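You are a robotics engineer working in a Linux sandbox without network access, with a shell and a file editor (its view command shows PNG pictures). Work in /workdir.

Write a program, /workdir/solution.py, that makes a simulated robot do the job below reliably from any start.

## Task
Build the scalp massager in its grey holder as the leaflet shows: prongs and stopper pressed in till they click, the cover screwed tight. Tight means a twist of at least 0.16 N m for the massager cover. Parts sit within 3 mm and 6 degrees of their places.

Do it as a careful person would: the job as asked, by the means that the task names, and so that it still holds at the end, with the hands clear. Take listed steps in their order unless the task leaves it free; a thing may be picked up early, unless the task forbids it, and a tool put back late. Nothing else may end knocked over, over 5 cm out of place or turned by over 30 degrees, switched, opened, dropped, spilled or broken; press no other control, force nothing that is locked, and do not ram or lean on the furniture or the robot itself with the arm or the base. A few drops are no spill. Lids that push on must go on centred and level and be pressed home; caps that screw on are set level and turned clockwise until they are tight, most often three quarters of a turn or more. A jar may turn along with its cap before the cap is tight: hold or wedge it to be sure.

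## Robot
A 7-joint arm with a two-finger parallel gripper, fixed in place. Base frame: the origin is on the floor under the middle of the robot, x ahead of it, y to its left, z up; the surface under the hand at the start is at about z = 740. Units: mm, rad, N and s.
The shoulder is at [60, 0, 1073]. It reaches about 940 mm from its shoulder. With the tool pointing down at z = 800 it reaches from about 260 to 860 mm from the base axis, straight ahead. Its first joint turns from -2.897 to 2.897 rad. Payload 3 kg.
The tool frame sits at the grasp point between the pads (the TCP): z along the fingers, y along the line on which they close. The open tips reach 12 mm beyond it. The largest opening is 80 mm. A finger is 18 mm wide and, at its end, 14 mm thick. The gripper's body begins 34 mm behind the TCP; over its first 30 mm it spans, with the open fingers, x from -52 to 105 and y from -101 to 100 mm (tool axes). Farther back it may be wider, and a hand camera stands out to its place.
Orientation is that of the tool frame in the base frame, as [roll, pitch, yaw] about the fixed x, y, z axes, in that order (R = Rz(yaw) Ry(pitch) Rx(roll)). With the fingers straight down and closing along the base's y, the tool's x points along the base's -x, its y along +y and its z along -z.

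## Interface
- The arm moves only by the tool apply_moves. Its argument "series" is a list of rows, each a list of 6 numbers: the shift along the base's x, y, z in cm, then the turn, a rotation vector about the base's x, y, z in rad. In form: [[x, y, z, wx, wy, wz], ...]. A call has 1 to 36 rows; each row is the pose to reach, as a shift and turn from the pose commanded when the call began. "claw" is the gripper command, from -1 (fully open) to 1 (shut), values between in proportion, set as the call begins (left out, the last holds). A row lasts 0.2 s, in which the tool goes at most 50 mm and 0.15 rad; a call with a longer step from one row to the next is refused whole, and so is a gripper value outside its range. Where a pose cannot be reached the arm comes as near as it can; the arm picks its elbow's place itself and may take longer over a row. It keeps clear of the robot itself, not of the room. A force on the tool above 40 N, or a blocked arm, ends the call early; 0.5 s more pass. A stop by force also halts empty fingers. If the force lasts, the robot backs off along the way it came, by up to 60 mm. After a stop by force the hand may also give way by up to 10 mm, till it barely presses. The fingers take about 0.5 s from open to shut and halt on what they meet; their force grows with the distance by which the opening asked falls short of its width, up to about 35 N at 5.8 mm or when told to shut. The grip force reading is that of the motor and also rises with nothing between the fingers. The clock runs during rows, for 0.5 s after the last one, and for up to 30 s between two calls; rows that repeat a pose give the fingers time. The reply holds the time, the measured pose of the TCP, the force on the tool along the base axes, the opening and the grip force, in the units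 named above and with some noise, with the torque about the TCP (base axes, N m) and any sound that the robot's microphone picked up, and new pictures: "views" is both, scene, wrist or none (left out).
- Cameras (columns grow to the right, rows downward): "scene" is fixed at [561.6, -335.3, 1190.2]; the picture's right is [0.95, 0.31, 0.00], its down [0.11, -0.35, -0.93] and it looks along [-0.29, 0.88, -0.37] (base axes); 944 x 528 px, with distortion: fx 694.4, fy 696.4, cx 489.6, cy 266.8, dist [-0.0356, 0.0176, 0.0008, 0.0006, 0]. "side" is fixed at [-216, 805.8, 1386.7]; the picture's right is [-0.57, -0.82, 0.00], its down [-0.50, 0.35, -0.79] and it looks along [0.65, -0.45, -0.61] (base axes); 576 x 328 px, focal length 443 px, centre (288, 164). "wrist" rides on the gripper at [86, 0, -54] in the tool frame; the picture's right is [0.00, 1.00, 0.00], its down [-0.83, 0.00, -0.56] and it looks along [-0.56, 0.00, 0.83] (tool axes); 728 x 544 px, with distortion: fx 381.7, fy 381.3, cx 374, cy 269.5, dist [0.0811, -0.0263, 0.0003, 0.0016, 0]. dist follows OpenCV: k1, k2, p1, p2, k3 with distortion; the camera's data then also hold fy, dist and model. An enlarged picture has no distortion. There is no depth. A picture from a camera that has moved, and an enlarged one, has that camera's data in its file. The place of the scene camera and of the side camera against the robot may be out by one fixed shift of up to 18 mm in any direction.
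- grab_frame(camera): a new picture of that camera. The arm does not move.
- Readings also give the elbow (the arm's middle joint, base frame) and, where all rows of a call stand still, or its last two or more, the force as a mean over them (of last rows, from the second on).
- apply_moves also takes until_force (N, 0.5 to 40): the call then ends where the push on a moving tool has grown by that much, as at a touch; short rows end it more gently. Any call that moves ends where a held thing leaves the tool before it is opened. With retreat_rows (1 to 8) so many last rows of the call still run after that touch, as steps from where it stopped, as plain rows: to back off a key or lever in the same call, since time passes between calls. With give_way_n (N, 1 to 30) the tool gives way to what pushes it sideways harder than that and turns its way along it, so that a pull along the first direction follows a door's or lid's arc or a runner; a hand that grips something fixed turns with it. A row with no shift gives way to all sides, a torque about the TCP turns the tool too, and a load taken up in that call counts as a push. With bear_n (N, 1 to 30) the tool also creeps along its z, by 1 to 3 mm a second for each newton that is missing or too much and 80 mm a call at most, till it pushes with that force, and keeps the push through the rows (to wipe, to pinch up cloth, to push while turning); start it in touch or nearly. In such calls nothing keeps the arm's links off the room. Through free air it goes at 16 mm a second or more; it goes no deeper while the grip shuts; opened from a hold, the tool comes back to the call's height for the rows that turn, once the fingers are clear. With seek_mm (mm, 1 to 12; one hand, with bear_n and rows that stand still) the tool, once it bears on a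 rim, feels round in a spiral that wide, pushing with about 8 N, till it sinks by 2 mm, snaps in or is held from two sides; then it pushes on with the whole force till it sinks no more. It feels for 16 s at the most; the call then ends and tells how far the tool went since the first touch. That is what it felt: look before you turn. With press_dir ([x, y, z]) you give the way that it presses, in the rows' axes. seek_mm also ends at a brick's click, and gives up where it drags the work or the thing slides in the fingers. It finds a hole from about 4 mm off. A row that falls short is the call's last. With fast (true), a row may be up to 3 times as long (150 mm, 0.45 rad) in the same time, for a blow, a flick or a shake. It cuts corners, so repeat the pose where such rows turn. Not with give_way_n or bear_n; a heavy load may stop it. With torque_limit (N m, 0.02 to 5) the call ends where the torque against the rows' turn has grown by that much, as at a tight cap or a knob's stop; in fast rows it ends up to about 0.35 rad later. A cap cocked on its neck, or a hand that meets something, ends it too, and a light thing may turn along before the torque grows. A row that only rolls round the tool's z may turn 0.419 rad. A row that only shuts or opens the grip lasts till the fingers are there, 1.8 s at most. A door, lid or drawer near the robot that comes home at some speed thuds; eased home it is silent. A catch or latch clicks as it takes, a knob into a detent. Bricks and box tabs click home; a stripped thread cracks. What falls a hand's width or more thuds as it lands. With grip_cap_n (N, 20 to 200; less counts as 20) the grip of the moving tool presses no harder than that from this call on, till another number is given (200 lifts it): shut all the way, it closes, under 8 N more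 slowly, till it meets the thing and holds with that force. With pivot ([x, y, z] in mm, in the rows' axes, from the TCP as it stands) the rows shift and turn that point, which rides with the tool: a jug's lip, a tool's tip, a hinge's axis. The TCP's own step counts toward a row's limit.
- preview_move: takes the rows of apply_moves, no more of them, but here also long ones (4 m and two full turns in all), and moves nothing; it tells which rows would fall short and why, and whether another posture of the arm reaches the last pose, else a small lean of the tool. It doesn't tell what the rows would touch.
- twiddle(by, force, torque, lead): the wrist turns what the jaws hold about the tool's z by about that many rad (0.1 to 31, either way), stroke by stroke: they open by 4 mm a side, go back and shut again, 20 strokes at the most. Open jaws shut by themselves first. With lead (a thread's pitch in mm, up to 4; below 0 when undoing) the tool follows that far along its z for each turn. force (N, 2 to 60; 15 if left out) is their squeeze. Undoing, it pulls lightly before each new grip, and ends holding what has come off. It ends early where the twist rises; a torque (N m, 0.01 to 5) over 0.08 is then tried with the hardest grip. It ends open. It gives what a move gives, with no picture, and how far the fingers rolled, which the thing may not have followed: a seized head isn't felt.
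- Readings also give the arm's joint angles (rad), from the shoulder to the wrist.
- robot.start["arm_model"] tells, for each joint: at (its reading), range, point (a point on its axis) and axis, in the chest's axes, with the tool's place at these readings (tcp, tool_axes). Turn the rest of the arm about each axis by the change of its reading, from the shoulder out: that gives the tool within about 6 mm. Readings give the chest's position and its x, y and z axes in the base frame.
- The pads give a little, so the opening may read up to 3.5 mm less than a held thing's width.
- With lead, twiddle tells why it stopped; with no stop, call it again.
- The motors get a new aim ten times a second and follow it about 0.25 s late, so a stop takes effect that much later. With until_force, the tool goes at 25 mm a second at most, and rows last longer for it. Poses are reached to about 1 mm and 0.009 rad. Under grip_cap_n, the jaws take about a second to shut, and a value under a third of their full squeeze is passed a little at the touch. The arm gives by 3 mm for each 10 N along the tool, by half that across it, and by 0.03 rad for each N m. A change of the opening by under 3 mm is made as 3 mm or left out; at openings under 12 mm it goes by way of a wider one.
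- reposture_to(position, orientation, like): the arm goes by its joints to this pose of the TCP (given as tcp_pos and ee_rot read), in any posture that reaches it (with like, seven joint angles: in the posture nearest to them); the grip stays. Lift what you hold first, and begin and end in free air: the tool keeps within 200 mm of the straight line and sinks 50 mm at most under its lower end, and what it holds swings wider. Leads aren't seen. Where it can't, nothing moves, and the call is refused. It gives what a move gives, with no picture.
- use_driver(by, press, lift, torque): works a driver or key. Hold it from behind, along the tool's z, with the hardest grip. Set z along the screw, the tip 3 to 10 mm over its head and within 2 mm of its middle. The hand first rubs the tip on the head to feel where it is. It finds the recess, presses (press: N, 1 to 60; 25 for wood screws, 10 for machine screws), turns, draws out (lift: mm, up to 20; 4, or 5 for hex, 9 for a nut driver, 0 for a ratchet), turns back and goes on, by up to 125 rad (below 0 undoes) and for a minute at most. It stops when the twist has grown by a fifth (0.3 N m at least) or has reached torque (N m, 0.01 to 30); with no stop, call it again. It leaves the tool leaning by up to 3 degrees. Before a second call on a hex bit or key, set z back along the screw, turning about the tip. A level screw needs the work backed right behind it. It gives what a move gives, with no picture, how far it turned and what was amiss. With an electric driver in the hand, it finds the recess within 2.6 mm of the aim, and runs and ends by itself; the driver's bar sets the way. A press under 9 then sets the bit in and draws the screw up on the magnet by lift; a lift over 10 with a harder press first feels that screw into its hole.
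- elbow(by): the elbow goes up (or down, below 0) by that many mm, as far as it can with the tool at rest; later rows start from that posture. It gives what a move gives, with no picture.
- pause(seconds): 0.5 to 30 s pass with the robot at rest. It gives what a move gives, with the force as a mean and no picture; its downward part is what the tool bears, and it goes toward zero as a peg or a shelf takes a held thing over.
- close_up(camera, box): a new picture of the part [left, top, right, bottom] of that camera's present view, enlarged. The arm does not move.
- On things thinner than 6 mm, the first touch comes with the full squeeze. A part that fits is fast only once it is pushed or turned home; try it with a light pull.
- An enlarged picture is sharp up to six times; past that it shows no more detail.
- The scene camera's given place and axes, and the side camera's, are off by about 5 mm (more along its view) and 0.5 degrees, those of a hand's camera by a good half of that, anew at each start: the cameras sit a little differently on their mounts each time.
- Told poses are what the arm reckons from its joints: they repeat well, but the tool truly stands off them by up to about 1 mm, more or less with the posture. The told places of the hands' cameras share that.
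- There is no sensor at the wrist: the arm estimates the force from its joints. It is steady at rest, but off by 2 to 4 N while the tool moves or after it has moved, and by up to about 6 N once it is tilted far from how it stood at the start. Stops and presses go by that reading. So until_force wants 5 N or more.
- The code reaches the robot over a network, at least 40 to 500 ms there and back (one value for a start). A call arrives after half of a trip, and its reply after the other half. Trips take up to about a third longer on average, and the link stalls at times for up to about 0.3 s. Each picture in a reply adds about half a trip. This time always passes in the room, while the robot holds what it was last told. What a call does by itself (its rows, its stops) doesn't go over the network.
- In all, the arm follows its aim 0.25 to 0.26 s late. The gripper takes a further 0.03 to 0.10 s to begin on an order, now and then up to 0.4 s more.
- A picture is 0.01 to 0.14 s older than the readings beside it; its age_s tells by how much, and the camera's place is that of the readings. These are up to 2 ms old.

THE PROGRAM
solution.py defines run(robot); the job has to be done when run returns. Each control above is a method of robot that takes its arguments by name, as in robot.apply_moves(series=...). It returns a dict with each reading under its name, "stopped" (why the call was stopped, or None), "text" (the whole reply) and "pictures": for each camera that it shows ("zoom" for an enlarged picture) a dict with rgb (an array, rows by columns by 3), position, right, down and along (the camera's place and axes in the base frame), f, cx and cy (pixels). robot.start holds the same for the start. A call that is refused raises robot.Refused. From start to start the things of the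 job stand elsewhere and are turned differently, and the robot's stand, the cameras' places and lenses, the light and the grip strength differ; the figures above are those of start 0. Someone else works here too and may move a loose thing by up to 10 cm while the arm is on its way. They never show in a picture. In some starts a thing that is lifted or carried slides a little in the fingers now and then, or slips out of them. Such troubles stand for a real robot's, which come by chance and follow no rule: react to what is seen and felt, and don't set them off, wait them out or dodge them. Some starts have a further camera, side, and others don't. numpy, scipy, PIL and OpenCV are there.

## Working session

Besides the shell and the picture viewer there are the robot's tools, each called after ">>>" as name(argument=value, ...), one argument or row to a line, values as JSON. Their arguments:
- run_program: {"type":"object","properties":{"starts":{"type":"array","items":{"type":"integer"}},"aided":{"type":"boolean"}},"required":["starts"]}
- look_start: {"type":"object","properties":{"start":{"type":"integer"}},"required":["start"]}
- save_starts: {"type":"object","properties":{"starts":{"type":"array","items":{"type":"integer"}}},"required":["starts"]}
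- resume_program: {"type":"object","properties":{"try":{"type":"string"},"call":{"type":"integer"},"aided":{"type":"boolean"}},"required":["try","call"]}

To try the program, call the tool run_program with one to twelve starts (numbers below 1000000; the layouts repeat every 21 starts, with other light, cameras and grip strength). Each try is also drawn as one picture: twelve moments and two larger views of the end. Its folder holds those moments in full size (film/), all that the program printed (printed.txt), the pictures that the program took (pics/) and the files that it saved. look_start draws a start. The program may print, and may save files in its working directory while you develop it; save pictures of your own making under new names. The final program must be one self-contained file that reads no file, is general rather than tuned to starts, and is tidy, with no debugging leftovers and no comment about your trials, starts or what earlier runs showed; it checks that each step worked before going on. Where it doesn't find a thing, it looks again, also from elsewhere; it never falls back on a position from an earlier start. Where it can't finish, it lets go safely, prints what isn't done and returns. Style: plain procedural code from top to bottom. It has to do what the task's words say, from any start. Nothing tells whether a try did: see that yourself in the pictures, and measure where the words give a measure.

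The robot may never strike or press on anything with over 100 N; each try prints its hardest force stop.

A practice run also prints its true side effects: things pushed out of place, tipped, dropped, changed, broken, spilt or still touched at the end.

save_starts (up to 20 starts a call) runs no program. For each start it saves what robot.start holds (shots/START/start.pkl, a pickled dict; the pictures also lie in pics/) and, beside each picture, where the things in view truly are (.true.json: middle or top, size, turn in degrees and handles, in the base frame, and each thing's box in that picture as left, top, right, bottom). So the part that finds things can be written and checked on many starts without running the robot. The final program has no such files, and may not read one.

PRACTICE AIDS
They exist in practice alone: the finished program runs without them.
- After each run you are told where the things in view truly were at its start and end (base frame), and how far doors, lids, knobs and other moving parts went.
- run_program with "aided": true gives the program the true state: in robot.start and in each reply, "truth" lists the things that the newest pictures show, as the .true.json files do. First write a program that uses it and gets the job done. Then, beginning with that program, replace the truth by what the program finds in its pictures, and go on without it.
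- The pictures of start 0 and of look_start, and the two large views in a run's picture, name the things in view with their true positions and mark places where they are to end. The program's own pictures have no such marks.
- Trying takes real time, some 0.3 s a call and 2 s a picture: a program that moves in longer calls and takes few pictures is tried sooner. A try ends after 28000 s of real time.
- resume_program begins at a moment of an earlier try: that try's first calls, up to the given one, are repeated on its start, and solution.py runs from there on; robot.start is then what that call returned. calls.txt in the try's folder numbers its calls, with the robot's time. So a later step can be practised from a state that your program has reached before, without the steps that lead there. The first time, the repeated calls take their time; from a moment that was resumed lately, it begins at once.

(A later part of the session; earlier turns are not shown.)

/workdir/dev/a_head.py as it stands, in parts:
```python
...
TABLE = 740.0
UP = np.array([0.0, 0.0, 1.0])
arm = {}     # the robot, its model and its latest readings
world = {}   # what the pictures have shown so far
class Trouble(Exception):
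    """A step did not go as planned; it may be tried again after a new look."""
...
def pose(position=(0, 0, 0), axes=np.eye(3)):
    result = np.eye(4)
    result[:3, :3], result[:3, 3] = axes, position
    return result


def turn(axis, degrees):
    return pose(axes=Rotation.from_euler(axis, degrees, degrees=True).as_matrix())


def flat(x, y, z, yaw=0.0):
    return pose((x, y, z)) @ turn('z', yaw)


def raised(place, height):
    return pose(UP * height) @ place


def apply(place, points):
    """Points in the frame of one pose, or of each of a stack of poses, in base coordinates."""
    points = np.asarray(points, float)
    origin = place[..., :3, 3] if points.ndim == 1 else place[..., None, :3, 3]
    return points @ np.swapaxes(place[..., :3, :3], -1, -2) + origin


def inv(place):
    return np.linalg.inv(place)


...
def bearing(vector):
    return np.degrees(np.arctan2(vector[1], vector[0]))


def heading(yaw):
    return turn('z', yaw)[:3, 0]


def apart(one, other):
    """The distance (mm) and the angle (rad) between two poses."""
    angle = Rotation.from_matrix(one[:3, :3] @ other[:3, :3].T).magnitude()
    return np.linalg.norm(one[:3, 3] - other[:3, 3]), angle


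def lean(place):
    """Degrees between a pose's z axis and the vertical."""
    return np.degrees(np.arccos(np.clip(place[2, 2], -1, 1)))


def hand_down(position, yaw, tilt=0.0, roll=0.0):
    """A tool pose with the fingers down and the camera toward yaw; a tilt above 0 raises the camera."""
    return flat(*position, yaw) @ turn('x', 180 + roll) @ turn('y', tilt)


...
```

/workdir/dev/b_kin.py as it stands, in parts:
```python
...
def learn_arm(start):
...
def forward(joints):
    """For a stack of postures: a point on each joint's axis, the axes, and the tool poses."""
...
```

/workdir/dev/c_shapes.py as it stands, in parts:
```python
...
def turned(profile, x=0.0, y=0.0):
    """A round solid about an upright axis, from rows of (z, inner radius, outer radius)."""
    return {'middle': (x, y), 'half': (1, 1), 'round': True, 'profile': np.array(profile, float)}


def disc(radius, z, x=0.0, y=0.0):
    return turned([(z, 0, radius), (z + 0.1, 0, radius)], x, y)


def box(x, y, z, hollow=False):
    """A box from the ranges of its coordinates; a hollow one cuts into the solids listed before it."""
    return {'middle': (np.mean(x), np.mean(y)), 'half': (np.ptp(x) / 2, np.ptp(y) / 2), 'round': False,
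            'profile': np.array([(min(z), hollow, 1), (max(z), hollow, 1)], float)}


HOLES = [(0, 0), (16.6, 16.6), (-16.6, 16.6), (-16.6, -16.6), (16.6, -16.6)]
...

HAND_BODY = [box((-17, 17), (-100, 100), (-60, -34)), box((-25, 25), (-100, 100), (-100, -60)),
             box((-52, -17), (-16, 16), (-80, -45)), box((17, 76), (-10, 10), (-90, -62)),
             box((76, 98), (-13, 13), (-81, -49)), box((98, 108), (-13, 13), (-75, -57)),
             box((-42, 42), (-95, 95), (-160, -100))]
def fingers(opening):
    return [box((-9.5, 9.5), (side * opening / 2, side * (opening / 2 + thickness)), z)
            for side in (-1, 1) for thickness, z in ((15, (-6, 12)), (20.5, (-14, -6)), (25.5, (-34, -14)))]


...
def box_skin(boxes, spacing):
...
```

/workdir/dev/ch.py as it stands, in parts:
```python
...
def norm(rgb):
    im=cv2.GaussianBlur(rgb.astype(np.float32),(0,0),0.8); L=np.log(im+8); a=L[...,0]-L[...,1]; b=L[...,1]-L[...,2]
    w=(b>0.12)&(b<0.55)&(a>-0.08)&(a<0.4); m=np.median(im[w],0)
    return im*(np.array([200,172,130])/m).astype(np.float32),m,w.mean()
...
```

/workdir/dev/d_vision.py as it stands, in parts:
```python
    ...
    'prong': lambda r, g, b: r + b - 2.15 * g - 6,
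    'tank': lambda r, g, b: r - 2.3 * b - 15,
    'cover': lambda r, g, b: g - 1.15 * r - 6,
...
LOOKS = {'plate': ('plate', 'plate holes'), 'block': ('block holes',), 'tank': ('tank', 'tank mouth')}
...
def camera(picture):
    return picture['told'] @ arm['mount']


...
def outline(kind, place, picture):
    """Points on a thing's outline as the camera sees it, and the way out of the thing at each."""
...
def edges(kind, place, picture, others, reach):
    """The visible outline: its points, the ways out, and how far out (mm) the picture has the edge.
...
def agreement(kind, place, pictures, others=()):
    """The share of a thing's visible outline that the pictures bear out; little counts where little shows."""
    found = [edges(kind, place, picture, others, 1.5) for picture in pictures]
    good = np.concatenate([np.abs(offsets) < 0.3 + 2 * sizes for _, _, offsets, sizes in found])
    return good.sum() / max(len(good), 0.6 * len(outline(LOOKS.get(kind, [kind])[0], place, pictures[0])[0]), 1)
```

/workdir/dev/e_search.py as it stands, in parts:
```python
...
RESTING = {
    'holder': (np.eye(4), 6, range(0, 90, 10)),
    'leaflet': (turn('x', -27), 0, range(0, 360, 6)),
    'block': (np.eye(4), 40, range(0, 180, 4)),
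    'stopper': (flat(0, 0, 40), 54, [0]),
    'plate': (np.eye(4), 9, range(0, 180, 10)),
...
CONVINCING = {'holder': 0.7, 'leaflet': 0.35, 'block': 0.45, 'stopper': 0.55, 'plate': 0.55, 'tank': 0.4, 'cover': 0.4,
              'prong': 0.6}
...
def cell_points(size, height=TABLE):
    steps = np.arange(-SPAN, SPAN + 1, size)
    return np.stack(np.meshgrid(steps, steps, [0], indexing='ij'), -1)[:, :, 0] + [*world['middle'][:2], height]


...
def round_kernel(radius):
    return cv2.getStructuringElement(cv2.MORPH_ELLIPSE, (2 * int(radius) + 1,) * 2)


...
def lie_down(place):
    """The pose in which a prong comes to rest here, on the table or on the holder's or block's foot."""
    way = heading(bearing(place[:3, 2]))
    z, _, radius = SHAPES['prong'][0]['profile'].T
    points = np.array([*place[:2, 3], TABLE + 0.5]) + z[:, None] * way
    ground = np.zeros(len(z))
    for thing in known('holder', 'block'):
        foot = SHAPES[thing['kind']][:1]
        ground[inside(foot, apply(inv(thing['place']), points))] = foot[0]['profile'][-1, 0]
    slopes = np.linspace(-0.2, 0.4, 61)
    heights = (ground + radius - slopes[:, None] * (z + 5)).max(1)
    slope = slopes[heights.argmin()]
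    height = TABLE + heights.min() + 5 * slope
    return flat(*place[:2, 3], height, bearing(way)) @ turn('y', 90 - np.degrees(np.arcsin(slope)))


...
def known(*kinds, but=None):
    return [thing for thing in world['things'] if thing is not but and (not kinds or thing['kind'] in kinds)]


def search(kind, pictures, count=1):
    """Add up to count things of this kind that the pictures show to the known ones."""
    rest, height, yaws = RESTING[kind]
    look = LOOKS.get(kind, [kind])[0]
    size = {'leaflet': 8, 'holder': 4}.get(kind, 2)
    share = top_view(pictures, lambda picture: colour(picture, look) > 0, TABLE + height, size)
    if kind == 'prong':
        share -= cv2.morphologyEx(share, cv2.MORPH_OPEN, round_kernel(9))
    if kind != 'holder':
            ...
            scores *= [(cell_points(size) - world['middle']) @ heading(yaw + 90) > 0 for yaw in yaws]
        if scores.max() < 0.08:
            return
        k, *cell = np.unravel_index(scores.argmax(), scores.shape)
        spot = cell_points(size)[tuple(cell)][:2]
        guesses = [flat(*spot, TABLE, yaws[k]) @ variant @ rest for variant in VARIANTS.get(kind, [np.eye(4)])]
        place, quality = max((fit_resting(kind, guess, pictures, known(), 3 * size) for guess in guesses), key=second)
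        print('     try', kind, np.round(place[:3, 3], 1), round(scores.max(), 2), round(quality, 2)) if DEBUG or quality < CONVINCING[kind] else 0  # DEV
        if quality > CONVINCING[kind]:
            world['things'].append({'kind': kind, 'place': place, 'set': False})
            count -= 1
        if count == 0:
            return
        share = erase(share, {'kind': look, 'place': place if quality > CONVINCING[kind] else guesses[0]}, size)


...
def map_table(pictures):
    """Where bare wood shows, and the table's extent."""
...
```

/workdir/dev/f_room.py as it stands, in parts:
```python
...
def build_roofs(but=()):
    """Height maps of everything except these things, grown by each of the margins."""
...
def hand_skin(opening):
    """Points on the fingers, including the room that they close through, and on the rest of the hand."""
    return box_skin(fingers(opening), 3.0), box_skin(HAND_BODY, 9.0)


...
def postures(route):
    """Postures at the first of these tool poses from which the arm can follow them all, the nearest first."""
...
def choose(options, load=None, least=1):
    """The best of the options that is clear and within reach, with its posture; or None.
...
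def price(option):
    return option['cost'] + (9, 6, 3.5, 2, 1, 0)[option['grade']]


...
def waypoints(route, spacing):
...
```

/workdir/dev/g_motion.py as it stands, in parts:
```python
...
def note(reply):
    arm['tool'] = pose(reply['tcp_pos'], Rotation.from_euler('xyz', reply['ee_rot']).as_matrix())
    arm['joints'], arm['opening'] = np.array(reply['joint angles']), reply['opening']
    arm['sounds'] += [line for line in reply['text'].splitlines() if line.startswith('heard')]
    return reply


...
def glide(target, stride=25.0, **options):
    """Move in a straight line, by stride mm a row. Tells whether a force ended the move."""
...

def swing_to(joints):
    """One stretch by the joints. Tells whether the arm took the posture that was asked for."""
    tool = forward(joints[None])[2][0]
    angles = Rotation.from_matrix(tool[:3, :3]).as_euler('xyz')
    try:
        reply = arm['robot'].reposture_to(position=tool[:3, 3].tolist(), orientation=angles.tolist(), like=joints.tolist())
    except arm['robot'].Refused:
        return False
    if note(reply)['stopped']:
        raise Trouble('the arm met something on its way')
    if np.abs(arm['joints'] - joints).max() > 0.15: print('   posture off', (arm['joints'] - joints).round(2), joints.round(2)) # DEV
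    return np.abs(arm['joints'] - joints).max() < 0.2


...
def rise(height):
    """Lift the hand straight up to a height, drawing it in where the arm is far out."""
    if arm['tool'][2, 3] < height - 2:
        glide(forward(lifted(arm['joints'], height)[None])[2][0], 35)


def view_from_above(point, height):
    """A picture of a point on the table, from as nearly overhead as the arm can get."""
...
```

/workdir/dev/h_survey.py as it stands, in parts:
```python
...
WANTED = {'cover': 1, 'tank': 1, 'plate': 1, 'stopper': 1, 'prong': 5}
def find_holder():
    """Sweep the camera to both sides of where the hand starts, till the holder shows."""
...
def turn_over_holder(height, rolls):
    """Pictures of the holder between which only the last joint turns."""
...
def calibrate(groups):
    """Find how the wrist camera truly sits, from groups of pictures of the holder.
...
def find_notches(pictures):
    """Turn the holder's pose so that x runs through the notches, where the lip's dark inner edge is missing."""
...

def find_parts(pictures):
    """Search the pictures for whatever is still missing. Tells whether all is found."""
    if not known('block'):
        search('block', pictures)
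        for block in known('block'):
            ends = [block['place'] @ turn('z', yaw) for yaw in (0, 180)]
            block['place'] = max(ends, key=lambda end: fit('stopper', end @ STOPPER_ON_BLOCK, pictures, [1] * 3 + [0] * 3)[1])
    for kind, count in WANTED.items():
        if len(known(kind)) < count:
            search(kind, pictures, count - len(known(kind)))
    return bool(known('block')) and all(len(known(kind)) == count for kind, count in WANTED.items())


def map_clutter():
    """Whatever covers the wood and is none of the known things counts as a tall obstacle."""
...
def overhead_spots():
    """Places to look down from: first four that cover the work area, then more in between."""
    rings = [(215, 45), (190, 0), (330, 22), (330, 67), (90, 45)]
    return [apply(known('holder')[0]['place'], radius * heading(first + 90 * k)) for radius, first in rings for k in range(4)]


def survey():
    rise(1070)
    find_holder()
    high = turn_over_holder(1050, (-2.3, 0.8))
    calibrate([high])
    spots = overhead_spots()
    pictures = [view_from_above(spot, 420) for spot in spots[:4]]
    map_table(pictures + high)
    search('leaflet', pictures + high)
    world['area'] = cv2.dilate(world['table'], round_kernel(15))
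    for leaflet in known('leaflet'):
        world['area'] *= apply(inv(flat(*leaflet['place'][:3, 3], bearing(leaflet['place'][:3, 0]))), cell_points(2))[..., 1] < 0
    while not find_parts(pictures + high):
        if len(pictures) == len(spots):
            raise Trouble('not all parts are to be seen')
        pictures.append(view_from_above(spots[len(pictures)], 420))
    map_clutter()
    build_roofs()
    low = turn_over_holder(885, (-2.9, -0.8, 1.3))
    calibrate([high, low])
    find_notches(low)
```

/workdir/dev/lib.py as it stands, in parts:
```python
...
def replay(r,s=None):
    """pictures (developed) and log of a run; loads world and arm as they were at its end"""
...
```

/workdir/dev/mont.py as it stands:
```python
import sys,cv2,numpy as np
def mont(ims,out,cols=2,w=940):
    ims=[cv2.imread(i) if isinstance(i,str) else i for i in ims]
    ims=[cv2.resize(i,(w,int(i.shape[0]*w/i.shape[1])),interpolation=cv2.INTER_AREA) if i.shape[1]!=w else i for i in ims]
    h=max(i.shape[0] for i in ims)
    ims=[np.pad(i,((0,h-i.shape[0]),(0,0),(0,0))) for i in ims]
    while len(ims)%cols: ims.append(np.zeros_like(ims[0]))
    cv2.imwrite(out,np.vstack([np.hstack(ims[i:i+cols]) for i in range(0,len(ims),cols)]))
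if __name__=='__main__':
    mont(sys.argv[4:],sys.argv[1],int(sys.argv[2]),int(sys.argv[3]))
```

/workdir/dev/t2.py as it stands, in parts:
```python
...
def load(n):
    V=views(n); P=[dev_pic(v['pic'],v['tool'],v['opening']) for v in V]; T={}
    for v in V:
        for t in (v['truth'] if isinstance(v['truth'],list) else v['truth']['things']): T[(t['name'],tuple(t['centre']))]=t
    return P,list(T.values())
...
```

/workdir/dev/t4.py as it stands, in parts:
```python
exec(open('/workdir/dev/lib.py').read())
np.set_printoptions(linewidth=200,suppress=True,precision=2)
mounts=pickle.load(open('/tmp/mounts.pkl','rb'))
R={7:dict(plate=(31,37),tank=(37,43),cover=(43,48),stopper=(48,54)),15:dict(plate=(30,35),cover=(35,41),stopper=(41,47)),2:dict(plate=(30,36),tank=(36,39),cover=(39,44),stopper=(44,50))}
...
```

View /tmp/a.png

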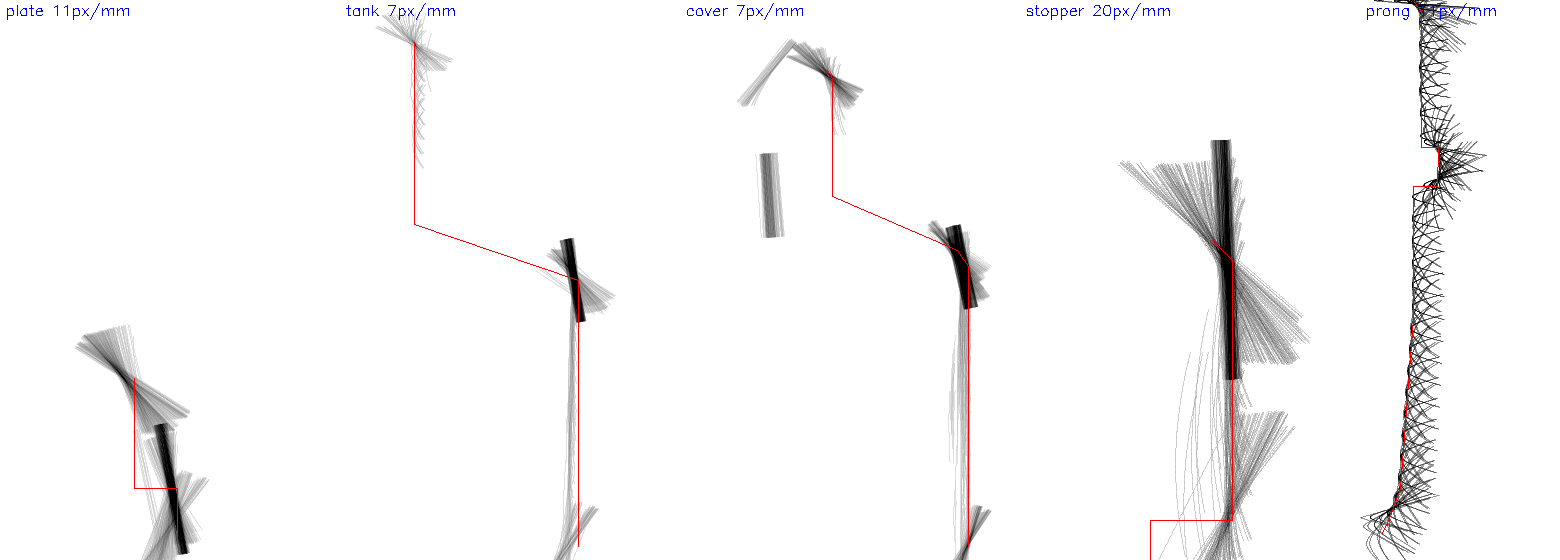

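```bash
cd /workdir; python3 - <<'E'
p='dev/c_shapes.py'; s=open(p).read()
a=s.index('HOLES = '); b=s.index('HAND_BODY')
s=s[:a]+'''HOLES = [(0, 0), (16.3, 16.3), (-16.3, 16.3), (-16.3, -16.3), (16.3, -16.3)]
SEAT = 44.0          # the plate's underside above the holder's
FLOOR = 4.6          # the plate's floor above its underside
PRONG_LENGTH = 32.5  # from the collar to the tip
STOPPER_ON_BLOCK = flat(102, 0, 40)

# A part's z axis points up once it is built in, and its origin lies in the face that it then rests on.
SHAPES = {
    'holder': [box((-55.6, 55.6), (-55.6, 55.6), (0.8, 4.9)),
               turned([(4.9, 36, 47.8), (SEAT, 36, 47.8), (SEAT, 41.7, 47.8), (48.2, 41.7, 47.8), (49, 41.7, 46.6)]),
               box((-50, 50), (-8.3, 8.3), (SEAT, 50), hollow=True)],
    'plate': [turned([(0, 0, 39.6), (1.2, 0, 40.7), (FLOOR, 0, 40.7), (FLOOR, 34.8, 36.4), (14.6, 34.8, 36.4)]),
              box((43, 55.2), (-6, 6), (0, 14.5)), box((-55.2, -43), (-6, 6), (0, 14.5)),
              box((-44, 44), (-6, 6), (0, FLOOR))],
    'prong': [turned([(-30.8, 0, 1.8), (-30, 0, 2.5), (-27.5, 0, 3.5), (-12, 0, 4.8), (0, 0, 4.8), (0, 0, 7.0),
                      (3.5, 0, 7.1), (3.5, 0, 5.5), (15.9, 0, 5.5), (16.6, 0, 4.9)])],
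    'tank': [turned([(0, 0, 32.4), (1.3, 0, 33.55), (38, 0, 33.55), (46, 0, 10.6), (72, 0, 10.6)])],
    'cover': [turned([(0, 37.5, 41), (6, 37.5, 40.5), (40, 37.5, 40.4), (42.2, 35, 39.3), (50, 12.6, 21.6),
                      (66.7, 12.6, 21.6), (67.6, 12.6, 20.8)])],
    'stopper': [turned([(-8, 0, 6.5), (0, 0, 6.5), (0, 0, 10.45), (13, 0, 10.45), (13.9, 0, 9.4)])],
    'block': [box((-88, 122), (-28, 28), (0, 3)), box((-88, 122), (-21, 21), (3, 40))],
    'leaflet': [box((-210, 210), (0, 2), (0, 297))],
    'plate holes': [disc(5.15, FLOOR, *hole) for hole in HOLES],
    'block holes': [disc(5.15, 40, 34 * k) for k in range(-2, 3)],
    'tank mouth': [disc(7.0, 72)],
}

'''+s[b:]
open(p,'w').write(s)
E
cat > /tmp/t.py <<'E'
exec(open('/workdir/dev/lib.py').read())
np.set_printoptions(linewidth=200,suppress=True,precision=2)
mounts=pickle.load(open('/tmp/mounts.pkl','rb'))
def show(m,m0):
    # error of points seen at the TCP region, in tool axes
    told=inv(P[1]['tool'])@P[1]['told']; X=np.array([[0,0,15],[0,0,60],[50,0,120.]])
    print('   tool-frame error',(apply(told@m@inv(m0)@inv(told),X)-X).round(2).tolist())
for s in (7,15,2):
    P=replay(18,s); arm['mount']=np.eye(4)
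    calibrate([P[1:3]]); show(arm['mount'],mounts[s]); calibrate([P[1:3],P[7:10]]); show(arm['mount'],mounts[s]); print('   bundle',mounts[s][:3,3])
E
python3 /tmp/t.py
```

```text
mount [-1.33, -2.59, 4.6, -0.01, -0.13, -0.05] [-0.0, 0.0, 0.0]
   tool-frame error [[-0.56, -0.07, -0.42], [-0.48, -0.06, -0.42], [-0.37, -0.14, -0.51]]
mount [-1.18, -3.61, 4.45, -0.16, -0.16, -0.05] [-0.1, 0.0, -0.1, 0.1, -0.0, 0.2]
   tool-frame error [[0.2, 0.04, -0.21], [0.16, 0.03, -0.21], [0.11, -0.06, -0.17]]
   bundle [-1.1  -3.48  4.7 ]
mount [0.69, 0.32, -7.6, 0.13, 0.03, -0.0] [-0.0, -0.0, -0.0]
   tool-frame error [[-0.31, -0.47, 0.36], [-0.24, -0.41, 0.36], [-0.16, -0.23, 0.29]]
mount [1.48, -0.09, -7.97, 0.04, -0.06, -0.11] [-0.1, -0.1, 0.1, 0.1, 0.1, -0.1]
   tool-frame error [[0.13, 0.2, 0.15], [0.13, 0.16, 0.15], [0.12, 0.17, 0.15]]
   bundle [ 1.1   0.11 -8.02]
mount [0.27, -3.36, -4.33, 0.02, 0.07, 0.04] [-0.0, -0.0, 0.0]
   tool-frame error [[-0.64, -0.11, -0.25], [-0.53, -0.07, -0.25], [-0.38, -0.05, -0.37]]
mount [0.28, -4.07, -4.62, -0.09, 0.09, -0.02] [0.0, -0.0, 0.0, -0.0, 0.0, 0.0]
   tool-frame error [[-0.04, -0.01, -0.28], [-0.02, 0.01, -0.28], [0.01, -0.05, -0.3]]
   bundle [ 0.5  -4.3  -4.39]
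```

```bash
cd /workdir; python3 - <<'E'
p='dev/a_head.py'; s=open(p).read()
s=s.replace("return pose(axes=Rotation.from_euler(axis, degrees, degrees=True).as_matrix())","return pose(axes=cv2.Rodrigues(np.radians(degrees) * np.eye(3)['xyz'.index(axis)])[0])")
open(p,'w').write(s)

p='dev/c_shapes.py'; s=open(p).read()
s=s.replace("""    'tank mouth': [disc(7.0, 72)],
}
""","""    'tank mouth': [disc(7.0, 72)],
}
SHAPES['heads'] = [turned(SHAPES['prong'][0]['profile'][5:] + (FLOOR, 0, 0), *hole) for hole in HOLES]
""")
s=s.replace("""            for side in (-1, 1) for thickness, z in ((15, (-6, 12)), (20.5, (-14, -6)), (25.5, (-34, -14)))]""",
"""            for side in (-1, 1)
            for thickness, z in ((15, (-6, 12)), (18.5, (-11, -6)), (22, (-17, -11)), (25.5, (-34, -17)))]""")
open(p,'w').write(s)

p='dev/d_vision.py'; s=open(p).read()
s=s.replace("""    'tank': lambda r, g, b: r - 2.3""","""    'heads': lambda r, g, b: r + b - 2.15 * g - 6,
    'tank': lambda r, g, b: r - 2.3""")
open(p,'w').write(s)

p='dev/e_search.py'; s=open(p).read()
s=s.replace("""        if quality > CONVINCING[kind]:
            world""","""        convincing = quality > CONVINCING[kind] + max(0, 0.25 - scores.max())
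        if convincing:
            world""")
s=s.replace("place if quality > CONVINCING[kind] else guesses[0]}","place if convincing else guesses[len(guesses) // 2]}")
s=s.replace("""def search(""","""def loose(*kinds):
    return [thing for thing in known(*kinds) if not thing['set']]


def forget(thing):
    world['things'] = known(but=thing)


def search(""")
s=s.replace("'set': False}","'set': kind in ('holder', 'leaflet')}")
s=s.replace("TABLE + 0.5]) + z","TABLE + 2]) + z")
open(p,'w').write(s)

p='dev/f_room.py'; s=open(p).read()
s=s.replace("""    return box_skin(fingers(opening), 3.0), box_skin(HAND_BODY, 9.0)""","""    gap = box((-9.5, 9.5), (-opening / 2, opening / 2), (11.9, 12))
    return box_skin(fingers(opening) + [gap], 3.0), box_skin(HAND_BODY, 9.0)""")
open(p,'w').write(s)

p='dev/g_motion.py'; s=open(p).read()
s=s.replace("""    steps = waypoints([arm['tool'], target], min(stride, 17))[1:] if apart(arm['tool'], target)[1] > 0.1 else \\
        waypoints([arm['tool'], target], stride)[1:]
""","""    if apart(arm['tool'], target)[1] > 0.1:
        stride = min(stride, 17)
    steps = waypoints([arm['tool'], target], stride)[1:]
""")
s=s.replace("""def swing_to(""","""def feel_down(target, force):
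    \"\"\"Go down to a pose till the push has grown by force. Gives the height above it that is left.\"\"\"
    if arm['tool'][2, 3] < target[2, 3] + 12 or not glide(raised(target, 8), 5, until_force=force):
        glide(target, 2, until_force=force)
    return arm['tool'][2, 3] - target[2, 3]


def swing_to(""")
open(p,'w').write(s)

p='dev/h_survey.py'; s=open(p).read()
a=s.index("def survey():")
s=s[:a]+'''def find_missing(pictures, spots):
    """Search these pictures, and then new ones from over the spots, till all parts are known."""
    spots = list(spots)
    while not find_parts(pictures):
        if not spots:
            missing = [kind for kind, count in WANTED.items() if len(known(kind)) < count]
            raise Trouble(f"not to be seen: {', '.join(missing or ['block'])}")
        try:
            pictures = pictures + [view_from_above(spots.pop(0), 420)]
        except Trouble:
            rise(1000)
    build_roofs()


def drop_vanished(picture):
    """Forget the loose things whose places this picture shows to be empty. Tells whether there were any."""
    before = len(known())
    for thing in loose():
        offsets = edges(thing['kind'], thing['place'], picture, known(but=thing), 2.5)[2]
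        whole = len(outline(LOOKS.get(thing['kind'], [thing['kind']])[0], thing['place'], picture)[0])
        if len(offsets) > max(10, 0.6 * whole) and np.isfinite(offsets).mean() < 0.25:
            print('   vanished', thing['kind'], thing['place'][:3, 3].round(), len(offsets), whole, np.isfinite(offsets).mean().round(2))  # DEV
            forget(thing)
    return len(known()) < before


def review():
    """Look over the work area, and find again whatever has been moved."""
    build_roofs()
    picture = view_from_above(world['middle'], 400)
    drop_vanished(picture)
    find_missing([picture], overhead_spots())


def survey():
    rise(1070)
    find_holder()
    high = turn_over_holder(1050, (-2.3, 0.8))
    calibrate([high])
    spots = overhead_spots()
    pictures = [view_from_above(spot, 420) for spot in spots[:4]] + high
    map_table(pictures)
    search('leaflet', pictures)
    world['area'] = cv2.dilate(world['table'], round_kernel(15))
    for leaflet in known('leaflet'):
        foot = flat(*leaflet['place'][:3, 3], bearing(leaflet['place'][:3, 0]))
        world['area'] *= apply(inv(foot), cell_points(2))[..., 1] < 0
    find_parts(pictures)
    map_clutter()
    find_missing(pictures, spots[4:])
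    map_clutter()
    build_roofs()
    low = turn_over_holder(885, (-2.9, -0.8, 1.3))
    calibrate([high, low])
    find_notches(low)
'''
s=s.replace("""    find_parts(pictures)
    map_clutter()
    find_missing(pictures, spots[4:])
""","""    find_missing(pictures, spots[4:])
""").replace("""            rise(1000)
    build_roofs()
""","""            rise(1070)
""")
open(p,'w').write(s)
E
cat > dev/i_grasps.py <<'E'


# ---------------------------------------------------------------- ways to take and to bring the parts

HOVER = 45.0

# Round parts: the lowest height of the fingers on them, and their width there.
KNOBS = {'tank': (51.0, 21.2), 'cover': (52.5, 43.2), 'stopper': (3.5, 20.9)}

# How far above its seat a part is carried in, and how far above it the camera has a look first.
LEAD_IN = {'plate': (14, 46), 'prong': (26, 62), 'tank': (26, 42), 'cover': (72, 72), 'stopper': (16, 24)}


def reaching(point, yaw, tilt=0, roll=0, depth=0.0):
    """A tool pose in which the fingers pass a point by depth."""
    lowest = 12 * np.cos(np.radians(tilt)) + 9 * abs(np.sin(np.radians(tilt)))
    return hand_down(point, yaw, 0, roll) @ pose((0, 0, depth - lowest)) @ turn('y', tilt)


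def grasp(tool, opening, width, cost, family=None):
    """An option for taking a part. All grasps of a family hold it alike; those of none only serve to move it."""
    return {'route': [raised(tool, HOVER), tool], 'opening': opening, 'width': width, 'cost': cost, 'family': family}


def knob_grasps(kind, place):
    ledge, width = KNOBS[kind]
    point = apply(place, (0, 0, ledge))
    return [grasp(reaching(point, yaw, tilt), round(width + slack), width, abs(tilt) / 8 + 20 / slack, tilt)
            for yaw in range(0, 360, 15) for tilt in (0, 15, -15, 30, -30, 42, -42, 54, -54) for slack in (22, 10)]


def plate_grasps(place):
    """The plate is taken by one of its ears."""
    found = []
    for ear, camera_out, tilt, opening in itertools.product((0, 180), (0, 180), (0, 15, -15, 30, -30), (28, 21)):
        turned_place = place @ turn('z', ear)
        tool = reaching(apply(turned_place, (-52.5, 0, 7.5)), bearing(turned_place[:3, 0]) + camera_out, tilt)
        found.append(grasp(tool, opening, 12, abs(tilt) / 8 + camera_out / 120 + 2 * (opening < 28), (camera_out, tilt)))
    return found


def prong_grasps(place):
    """A lying prong can be set upright if it is taken by its head with the fingers leaning toward its tip."""
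    tipward, found = bearing(-place[:3, 2]), []
    for z, side, slant, roll, depth, opening in itertools.product(
            (14, 1.7, -11, -18), (1, -1), (-54, -42, -28, -14, 0, 12, 24, 32, 38, 44, 54), (0, 12, -12), (7, 5, 3.5), (24, 18)):
        tool = reaching(apply(place, (0, 0, z)), tipward + 90 - 90 * side, side * slant, roll, depth)
        upright = z == 14 and slant >= 24
        cost = abs(slant - 38 * upright) / 12 + abs(roll) / 6 + 0.7 * (7 - depth) + 2 * (opening < 24) + (z == -18)
        if opening > 20 or z != 1.7:
            found.append(grasp(tool, opening, 11.2, cost, (side, slant) if upright else None))
    middle = np.array([*apply(place, (0, 0, -8))[:2], apply(place, (0, 0, -30))[2] - 2])
    for side, tilt, offset, opening in itertools.product((90, -90), (0, 15, -15), (0, 4, -4), (64, 58)):
        tool = reaching(middle + offset * heading(tipward + 90), tipward + side, tilt)
        found.append(grasp(tool, opening, 49, 5 + abs(tilt) / 5 + abs(offset) / 3 + 2 * (opening < 64)))
    return [option for option in found if lowest_corner(option['route'][-1], option['opening']) > TABLE + 1]


def lowest_corner(tool, opening):
    return apply(tool, [(x, side * (opening / 2 + 14), 12) for x in (-9, 9) for side in (-1, 1)])[:, 2].min()


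def grasps(kind, place):
    if kind == 'prong':
        return prong_grasps(place)
    return plate_grasps(place) if kind == 'plate' else knob_grasps(kind, place)


def plan_delivery(kind, hold, seat):
    """The best way to bring a part that is held like this to its seat, by way of a look at the seat."""
    above, peek = LEAD_IN[kind]
    options = []
    for yaw in (0, 180) if kind == 'plate' else range(0, 360, 15):
        tool = seat @ turn('z', yaw) @ inv(hold)
        tilt = np.degrees(np.arcsin(tool[2, 0]))
        back = np.clip(55 + 1.9 * tilt, -30, 65) * heading(bearing(tool[:3, 0]) + 180)
        route = [pose(back + UP * peek) @ tool, raised(tool, peek), raised(tool, above), tool]
        options.append({'route': route, 'opening': round(RELEASE[kind]), 'cost': 0, 'yaw': yaw})
    return choose(options)


RELEASE = {'plate': 24, 'prong': 22, 'tank': 34, 'cover': 58, 'stopper': 34}   # the opening that lets a part go


def plan_direct(part, seat):
    """The best grasp of a part with which it can go straight to its seat, or None."""
    options = [option for option in grasps(part['kind'], part['place']) if option['family'] is not None]
    while True:
        build_roofs(but=[part])
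        best = choose(options)
        if best is None:
            return None
        build_roofs(but=[part] + known('tank') * (part['kind'] == 'cover'))
        if plan_delivery(part['kind'], inv(best['route'][-1]) @ part['place'], seat):
            return best
        options = [option for option in options if option['family'] != best['family']]


def plan_any(part):
    build_roofs(but=[part])
    return choose(grasps(part['kind'], part['place']))


def free_spots(near, count=6):
    """Places on the table that have room round them and are easy to reach."""
    free = (world['roofs'][::2, ::2, 0] < TABLE) * world['table'] * world['area']
    room = 2 * cv2.distanceTransform(free, cv2.DIST_L2, 5)
    grid = cell_points(2)
    radius = np.linalg.norm((grid - arm['points'][0])[..., :2], axis=2)
    worth = np.minimum(room, 75) - 0.08 * np.linalg.norm(grid - near, axis=2) - 0.3 * np.abs(radius - np.clip(radius, 480, 660))
    worth[room < 45] = -np.inf
    spots = []
    while len(spots) < count and worth.max() > -np.inf:
        spots.append(grid[np.unravel_index(worth.argmax(), worth.shape)])
        worth[np.linalg.norm(grid - spots[-1], axis=2) < 45] = -np.inf
    return spots


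def plan_parking(load):
    """Where to put a held part down so that it is easy to take again."""
    kind, options = load['kind'], []
    build_roofs()
    for (rank, spot), yaw in itertools.product(enumerate(free_spots(arm['tool'][:3, 3])), range(0, 360, 30)):
        place = flat(*spot, yaw) @ (pose((0, 0, 8)) if kind == 'stopper' else RESTING[kind][0])
        tool = place @ inv(load['hold'])
        route = [raised(tool, HOVER), tool]
        if kind == 'prong':
            again = reaching(apply(place, (0, 0, 14)), yaw + 180, 38, depth=7)
            route += [raised(tool, HOVER), raised(again, HOVER), again]
        options.append({'route': route, 'opening': round(load['width'] + 12), 'cost': rank / 2, 'place': place})
    return choose(options)
E
cat > dev/t5.py <<'E'
exec(open('/workdir/dev/lib.py').read())
np.set_printoptions(linewidth=200,suppress=True,precision=2)
def load_world(n):
    st=pickle.load(open(f'/workdir/shots/{n}/start.pkl','rb')); learn_arm(st); arm['sounds']=[]; note(st)
    w,m=pickle.load(open(f'/tmp/c{n}.pkl','rb')); world.clear(); world.update(w); arm['mount']=m
def short(b): 
    if b is None: return 'NONE'
    t=b['route'][-1]; return f"[{b.get('family')} g{b['grade']} c{b['cost']:.1f} e{b['effort']:.1f} op{b['opening']} lean{180-lean(t):.0f}]"
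if __name__=='__main__':
  for n in map(int,sys.argv[1:]):
    load_world(n); t0=time.time(); h=known('holder')[0]['place']; out=[]
    arm['joints']=postures([hand_down((*world['middle'][:2]*0.9,1000),bearing(world['middle'])+180)])[0]; arm['tool']=forward(arm['joints'][None])[2][0]
    def do(kind,seat,final):
        for _ in range(3):
            t=time.time(); plans=[(p,plan_direct(p,seat)) for p in loose(kind)]; plans=[x for x in plans if x[1]]
            if plans:
                p,b=min(plans,key=lambda x:price(x[1])); out.append(f"{kind[:2]}{short(b)}{time.time()-t:.0f}s"); p['place']=final; p['set']=True; return
            plans=[(p,plan_any(p)) for p in loose(kind)]; plans=[x for x in plans if x[1]]
            if not plans: out.append(f'{kind} STUCK {[p["place"][:3,3] for p in loose(kind)]}'); return
            p,b=min(plans,key=lambda x:price(x[1])); forget(p); tool0=arm['tool']; arm['tool']=b['route'][0]
            k=plan_parking({'kind':kind,'hold':inv(b['route'][-1])@p['place'],'width':b['width']}); arm['tool']=tool0
            out.append(f"move {kind[:2]}{short(b)}->{short(k)}{time.time()-t:.0f}s")
            if k is None: return
            p['place']=k['place']; world['things'].append(p)
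    for p in loose('prong'):
        if np.linalg.norm(p['place'][:2,3]-h[:2,3])<36: 
            b=plan_any(p); out.append('bore'+short(b)); p['place']=lie_down(flat(*free_spots(h[:3,3])[0])@RESTING['prong'][0])
    pl=raised(h,SEAT); do('plate',pl,pl)
    for hole in HOLES: f=pl@pose((*hole,FLOOR)); do('prong',raised(f,PRONG_LENGTH-12),f)
    do('tank',raised(pl,5),raised(pl,5)); do('cover',raised(pl,11.5),raised(pl,5)); do('stopper',raised(pl,78),raised(pl,78))
    print(n,round(time.time()-t0),' '.join(out),flush=True)
E
cat > dev/t6.py <<'E'
__name__='x'
exec(open('/workdir/dev/t2.py').read())
import io,contextlib
for n in map(int,sys.argv[1:]):
    P,T=load(n); P=P[1:]
    arm['mount']=np.eye(4); world.clear(); world['things']=[]; world['middle']=camera(P[0])[:3,3]
    o=io.StringIO()
    with contextlib.redirect_stdout(o):
        search('holder',P[:1]); world['middle']=known()[0]['place'][:3,3].copy(); calibrate([[p] for p in P]); map_table(P); search('leaflet',P); world['area']=cv2.dilate(world['table'],round_kernel(15))
        for leaflet in known('leaflet'): world['area'] *= apply(inv(flat(*leaflet['place'][:3, 3], bearing(leaflet['place'][:3, 0]))), cell_points(2))[..., 1] < 0
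        ok=find_parts(P); map_clutter()
    h=known()[0]
    if abs(np.cos(np.radians(bearing(h['place'][:3,0])-bearing(known('block')[0]['place'][:3,0]))))<.7: h['place']=h['place']@turn('z',90)
    pickle.dump((dict(world),arm['mount']),open(f'/tmp/c{n}.pkl','wb'))
    print(n,ok," ".join(x["kind"][:2]+str(int(100*agreement(x["kind"],x["place"],P,known(but=x)))) for x in known()),[l.strip() for l in o.getvalue().splitlines() if 'try' in l and 'leaf' not in l])
E
(python3 dev/t6.py 0 1 2 3 4 5 6 7 8 9 > /tmp/o1.txt 2>&1 &  python3 dev/t6.py 10 11 12 13 14 15 16 17 18 19 > /tmp/o2.txt 2>&1; wait); cat /tmp/o1.txt /tmp/o2.txt; timeout 300 python3 dev/t5.py 7
```

```text
0 True ho99 le84 bl89 co81 ta73 pl90 st85 pr94 pr96 pr100 pr98 pr98 []
1 True ho99 le87 bl100 co72 ta85 pl88 st72 pr99 pr98 pr99 pr100 pr97 []
2 True ho99 le91 bl100 co73 ta86 pl88 st63 pr98 pr84 pr99 pr92 pr95 []
3 True ho99 le87 bl100 co81 ta75 pl92 st76 pr97 pr92 pr98 pr98 pr96 []
4 True ho99 le90 bl97 co78 ta84 pl91 st74 pr99 pr90 pr91 pr96 pr95 []
5 True ho97 le81 bl100 co72 ta80 pl92 st73 pr99 pr98 pr99 pr99 pr96 []
6 True ho99 le79 bl100 co70 ta92 pl92 st68 pr99 pr98 pr95 pr99 pr98 []
7 True ho100 le87 bl97 co79 ta87 pl83 st73 pr97 pr97 pr86 pr96 pr98 []
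8 True ho100 le90 bl98 co76 ta83 pl88 st90 pr99 pr100 pr100 pr99 pr99 []
9 True ho100 le86 bl100 co80 ta80 pl88 st82 pr97 pr99 pr99 pr99 pr99 []
10 True ho100 le83 bl100 co74 ta84 pl94 st72 pr91 pr100 pr98 pr99 pr87 []
11 True ho99 le73 bl100 co83 ta84 pl83 st78 pr98 pr99 pr97 pr94 pr99 []
12 True ho99 bl95 co78 ta82 pl87 st78 pr96 pr99 pr99 pr99 pr100 ['try plate [176. 967. 740.] 0.64 0.16']
13 True ho100 le81 bl100 co83 ta89 pl88 st60 pr100 pr88 pr98 pr99 pr99 []
14 True ho99 le83 bl99 co81 ta83 pl86 st67 pr98 pr88 pr97 pr98 pr95 []
15 False ho99 le83 bl100 co85 ta84 pl94 st89 pr100 pr100 pr99 pr98 ['try prong [460.1 187.6 746.1] 0.36 0.31']
16 True ho99 le93 bl100 co86 ta84 pl84 st74 pr86 pr86 pr97 pr98 pr89 []
17 True ho100 le88 bl100 co75 ta84 pl92 st81 pr97 pr98 pr97 pr96 pr99 []
18 False ho91 le84 bl96 co88 ta74 pl92 st75 pr67 pr92 pr99 pr89 []
19 True ho99 le86 bl100 co78 ta83 pl90 st64 pr82 pr100 pr98 pr99 pr96 []
7 16 pl[(0, 0) g5 c0.0 e0.7 op28 lean0]0s move pr[None g5 c1.2 e0.8 op24 lean14]->[None g4 c1.0 e0.5 op23 lean38]2s pr[(1, 38) g4 c0.0 e1.4 op24 lean38]1s move pr[None g2 c1.4 e0.7 op24 lean0]->[None g3 c1.0 e0.7 op23 lean38]2s pr[(1, 38) g5 c0.0 e1.1 op24 lean38]1s move pr[None g2 c2.4 e0.8 op24 lean0]->[None g3 c0.5 e1.2 op23 lean38]2s pr[(1, 32) g5 c0.5 e1.4 op24 lean32]1s move pr[None g2 c7.9 e1.2 op18 lean42]->NONE1s prong STUCK [array([485.9 , 469.25, 746.65])] ta[0 g5 c0.9 e0.5 op43 lean0]2s co[0 g5 c0.9 e0.8 op65 lean0]2s st[0 g2 c0.9 e0.5 op43 lean0]2s
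```

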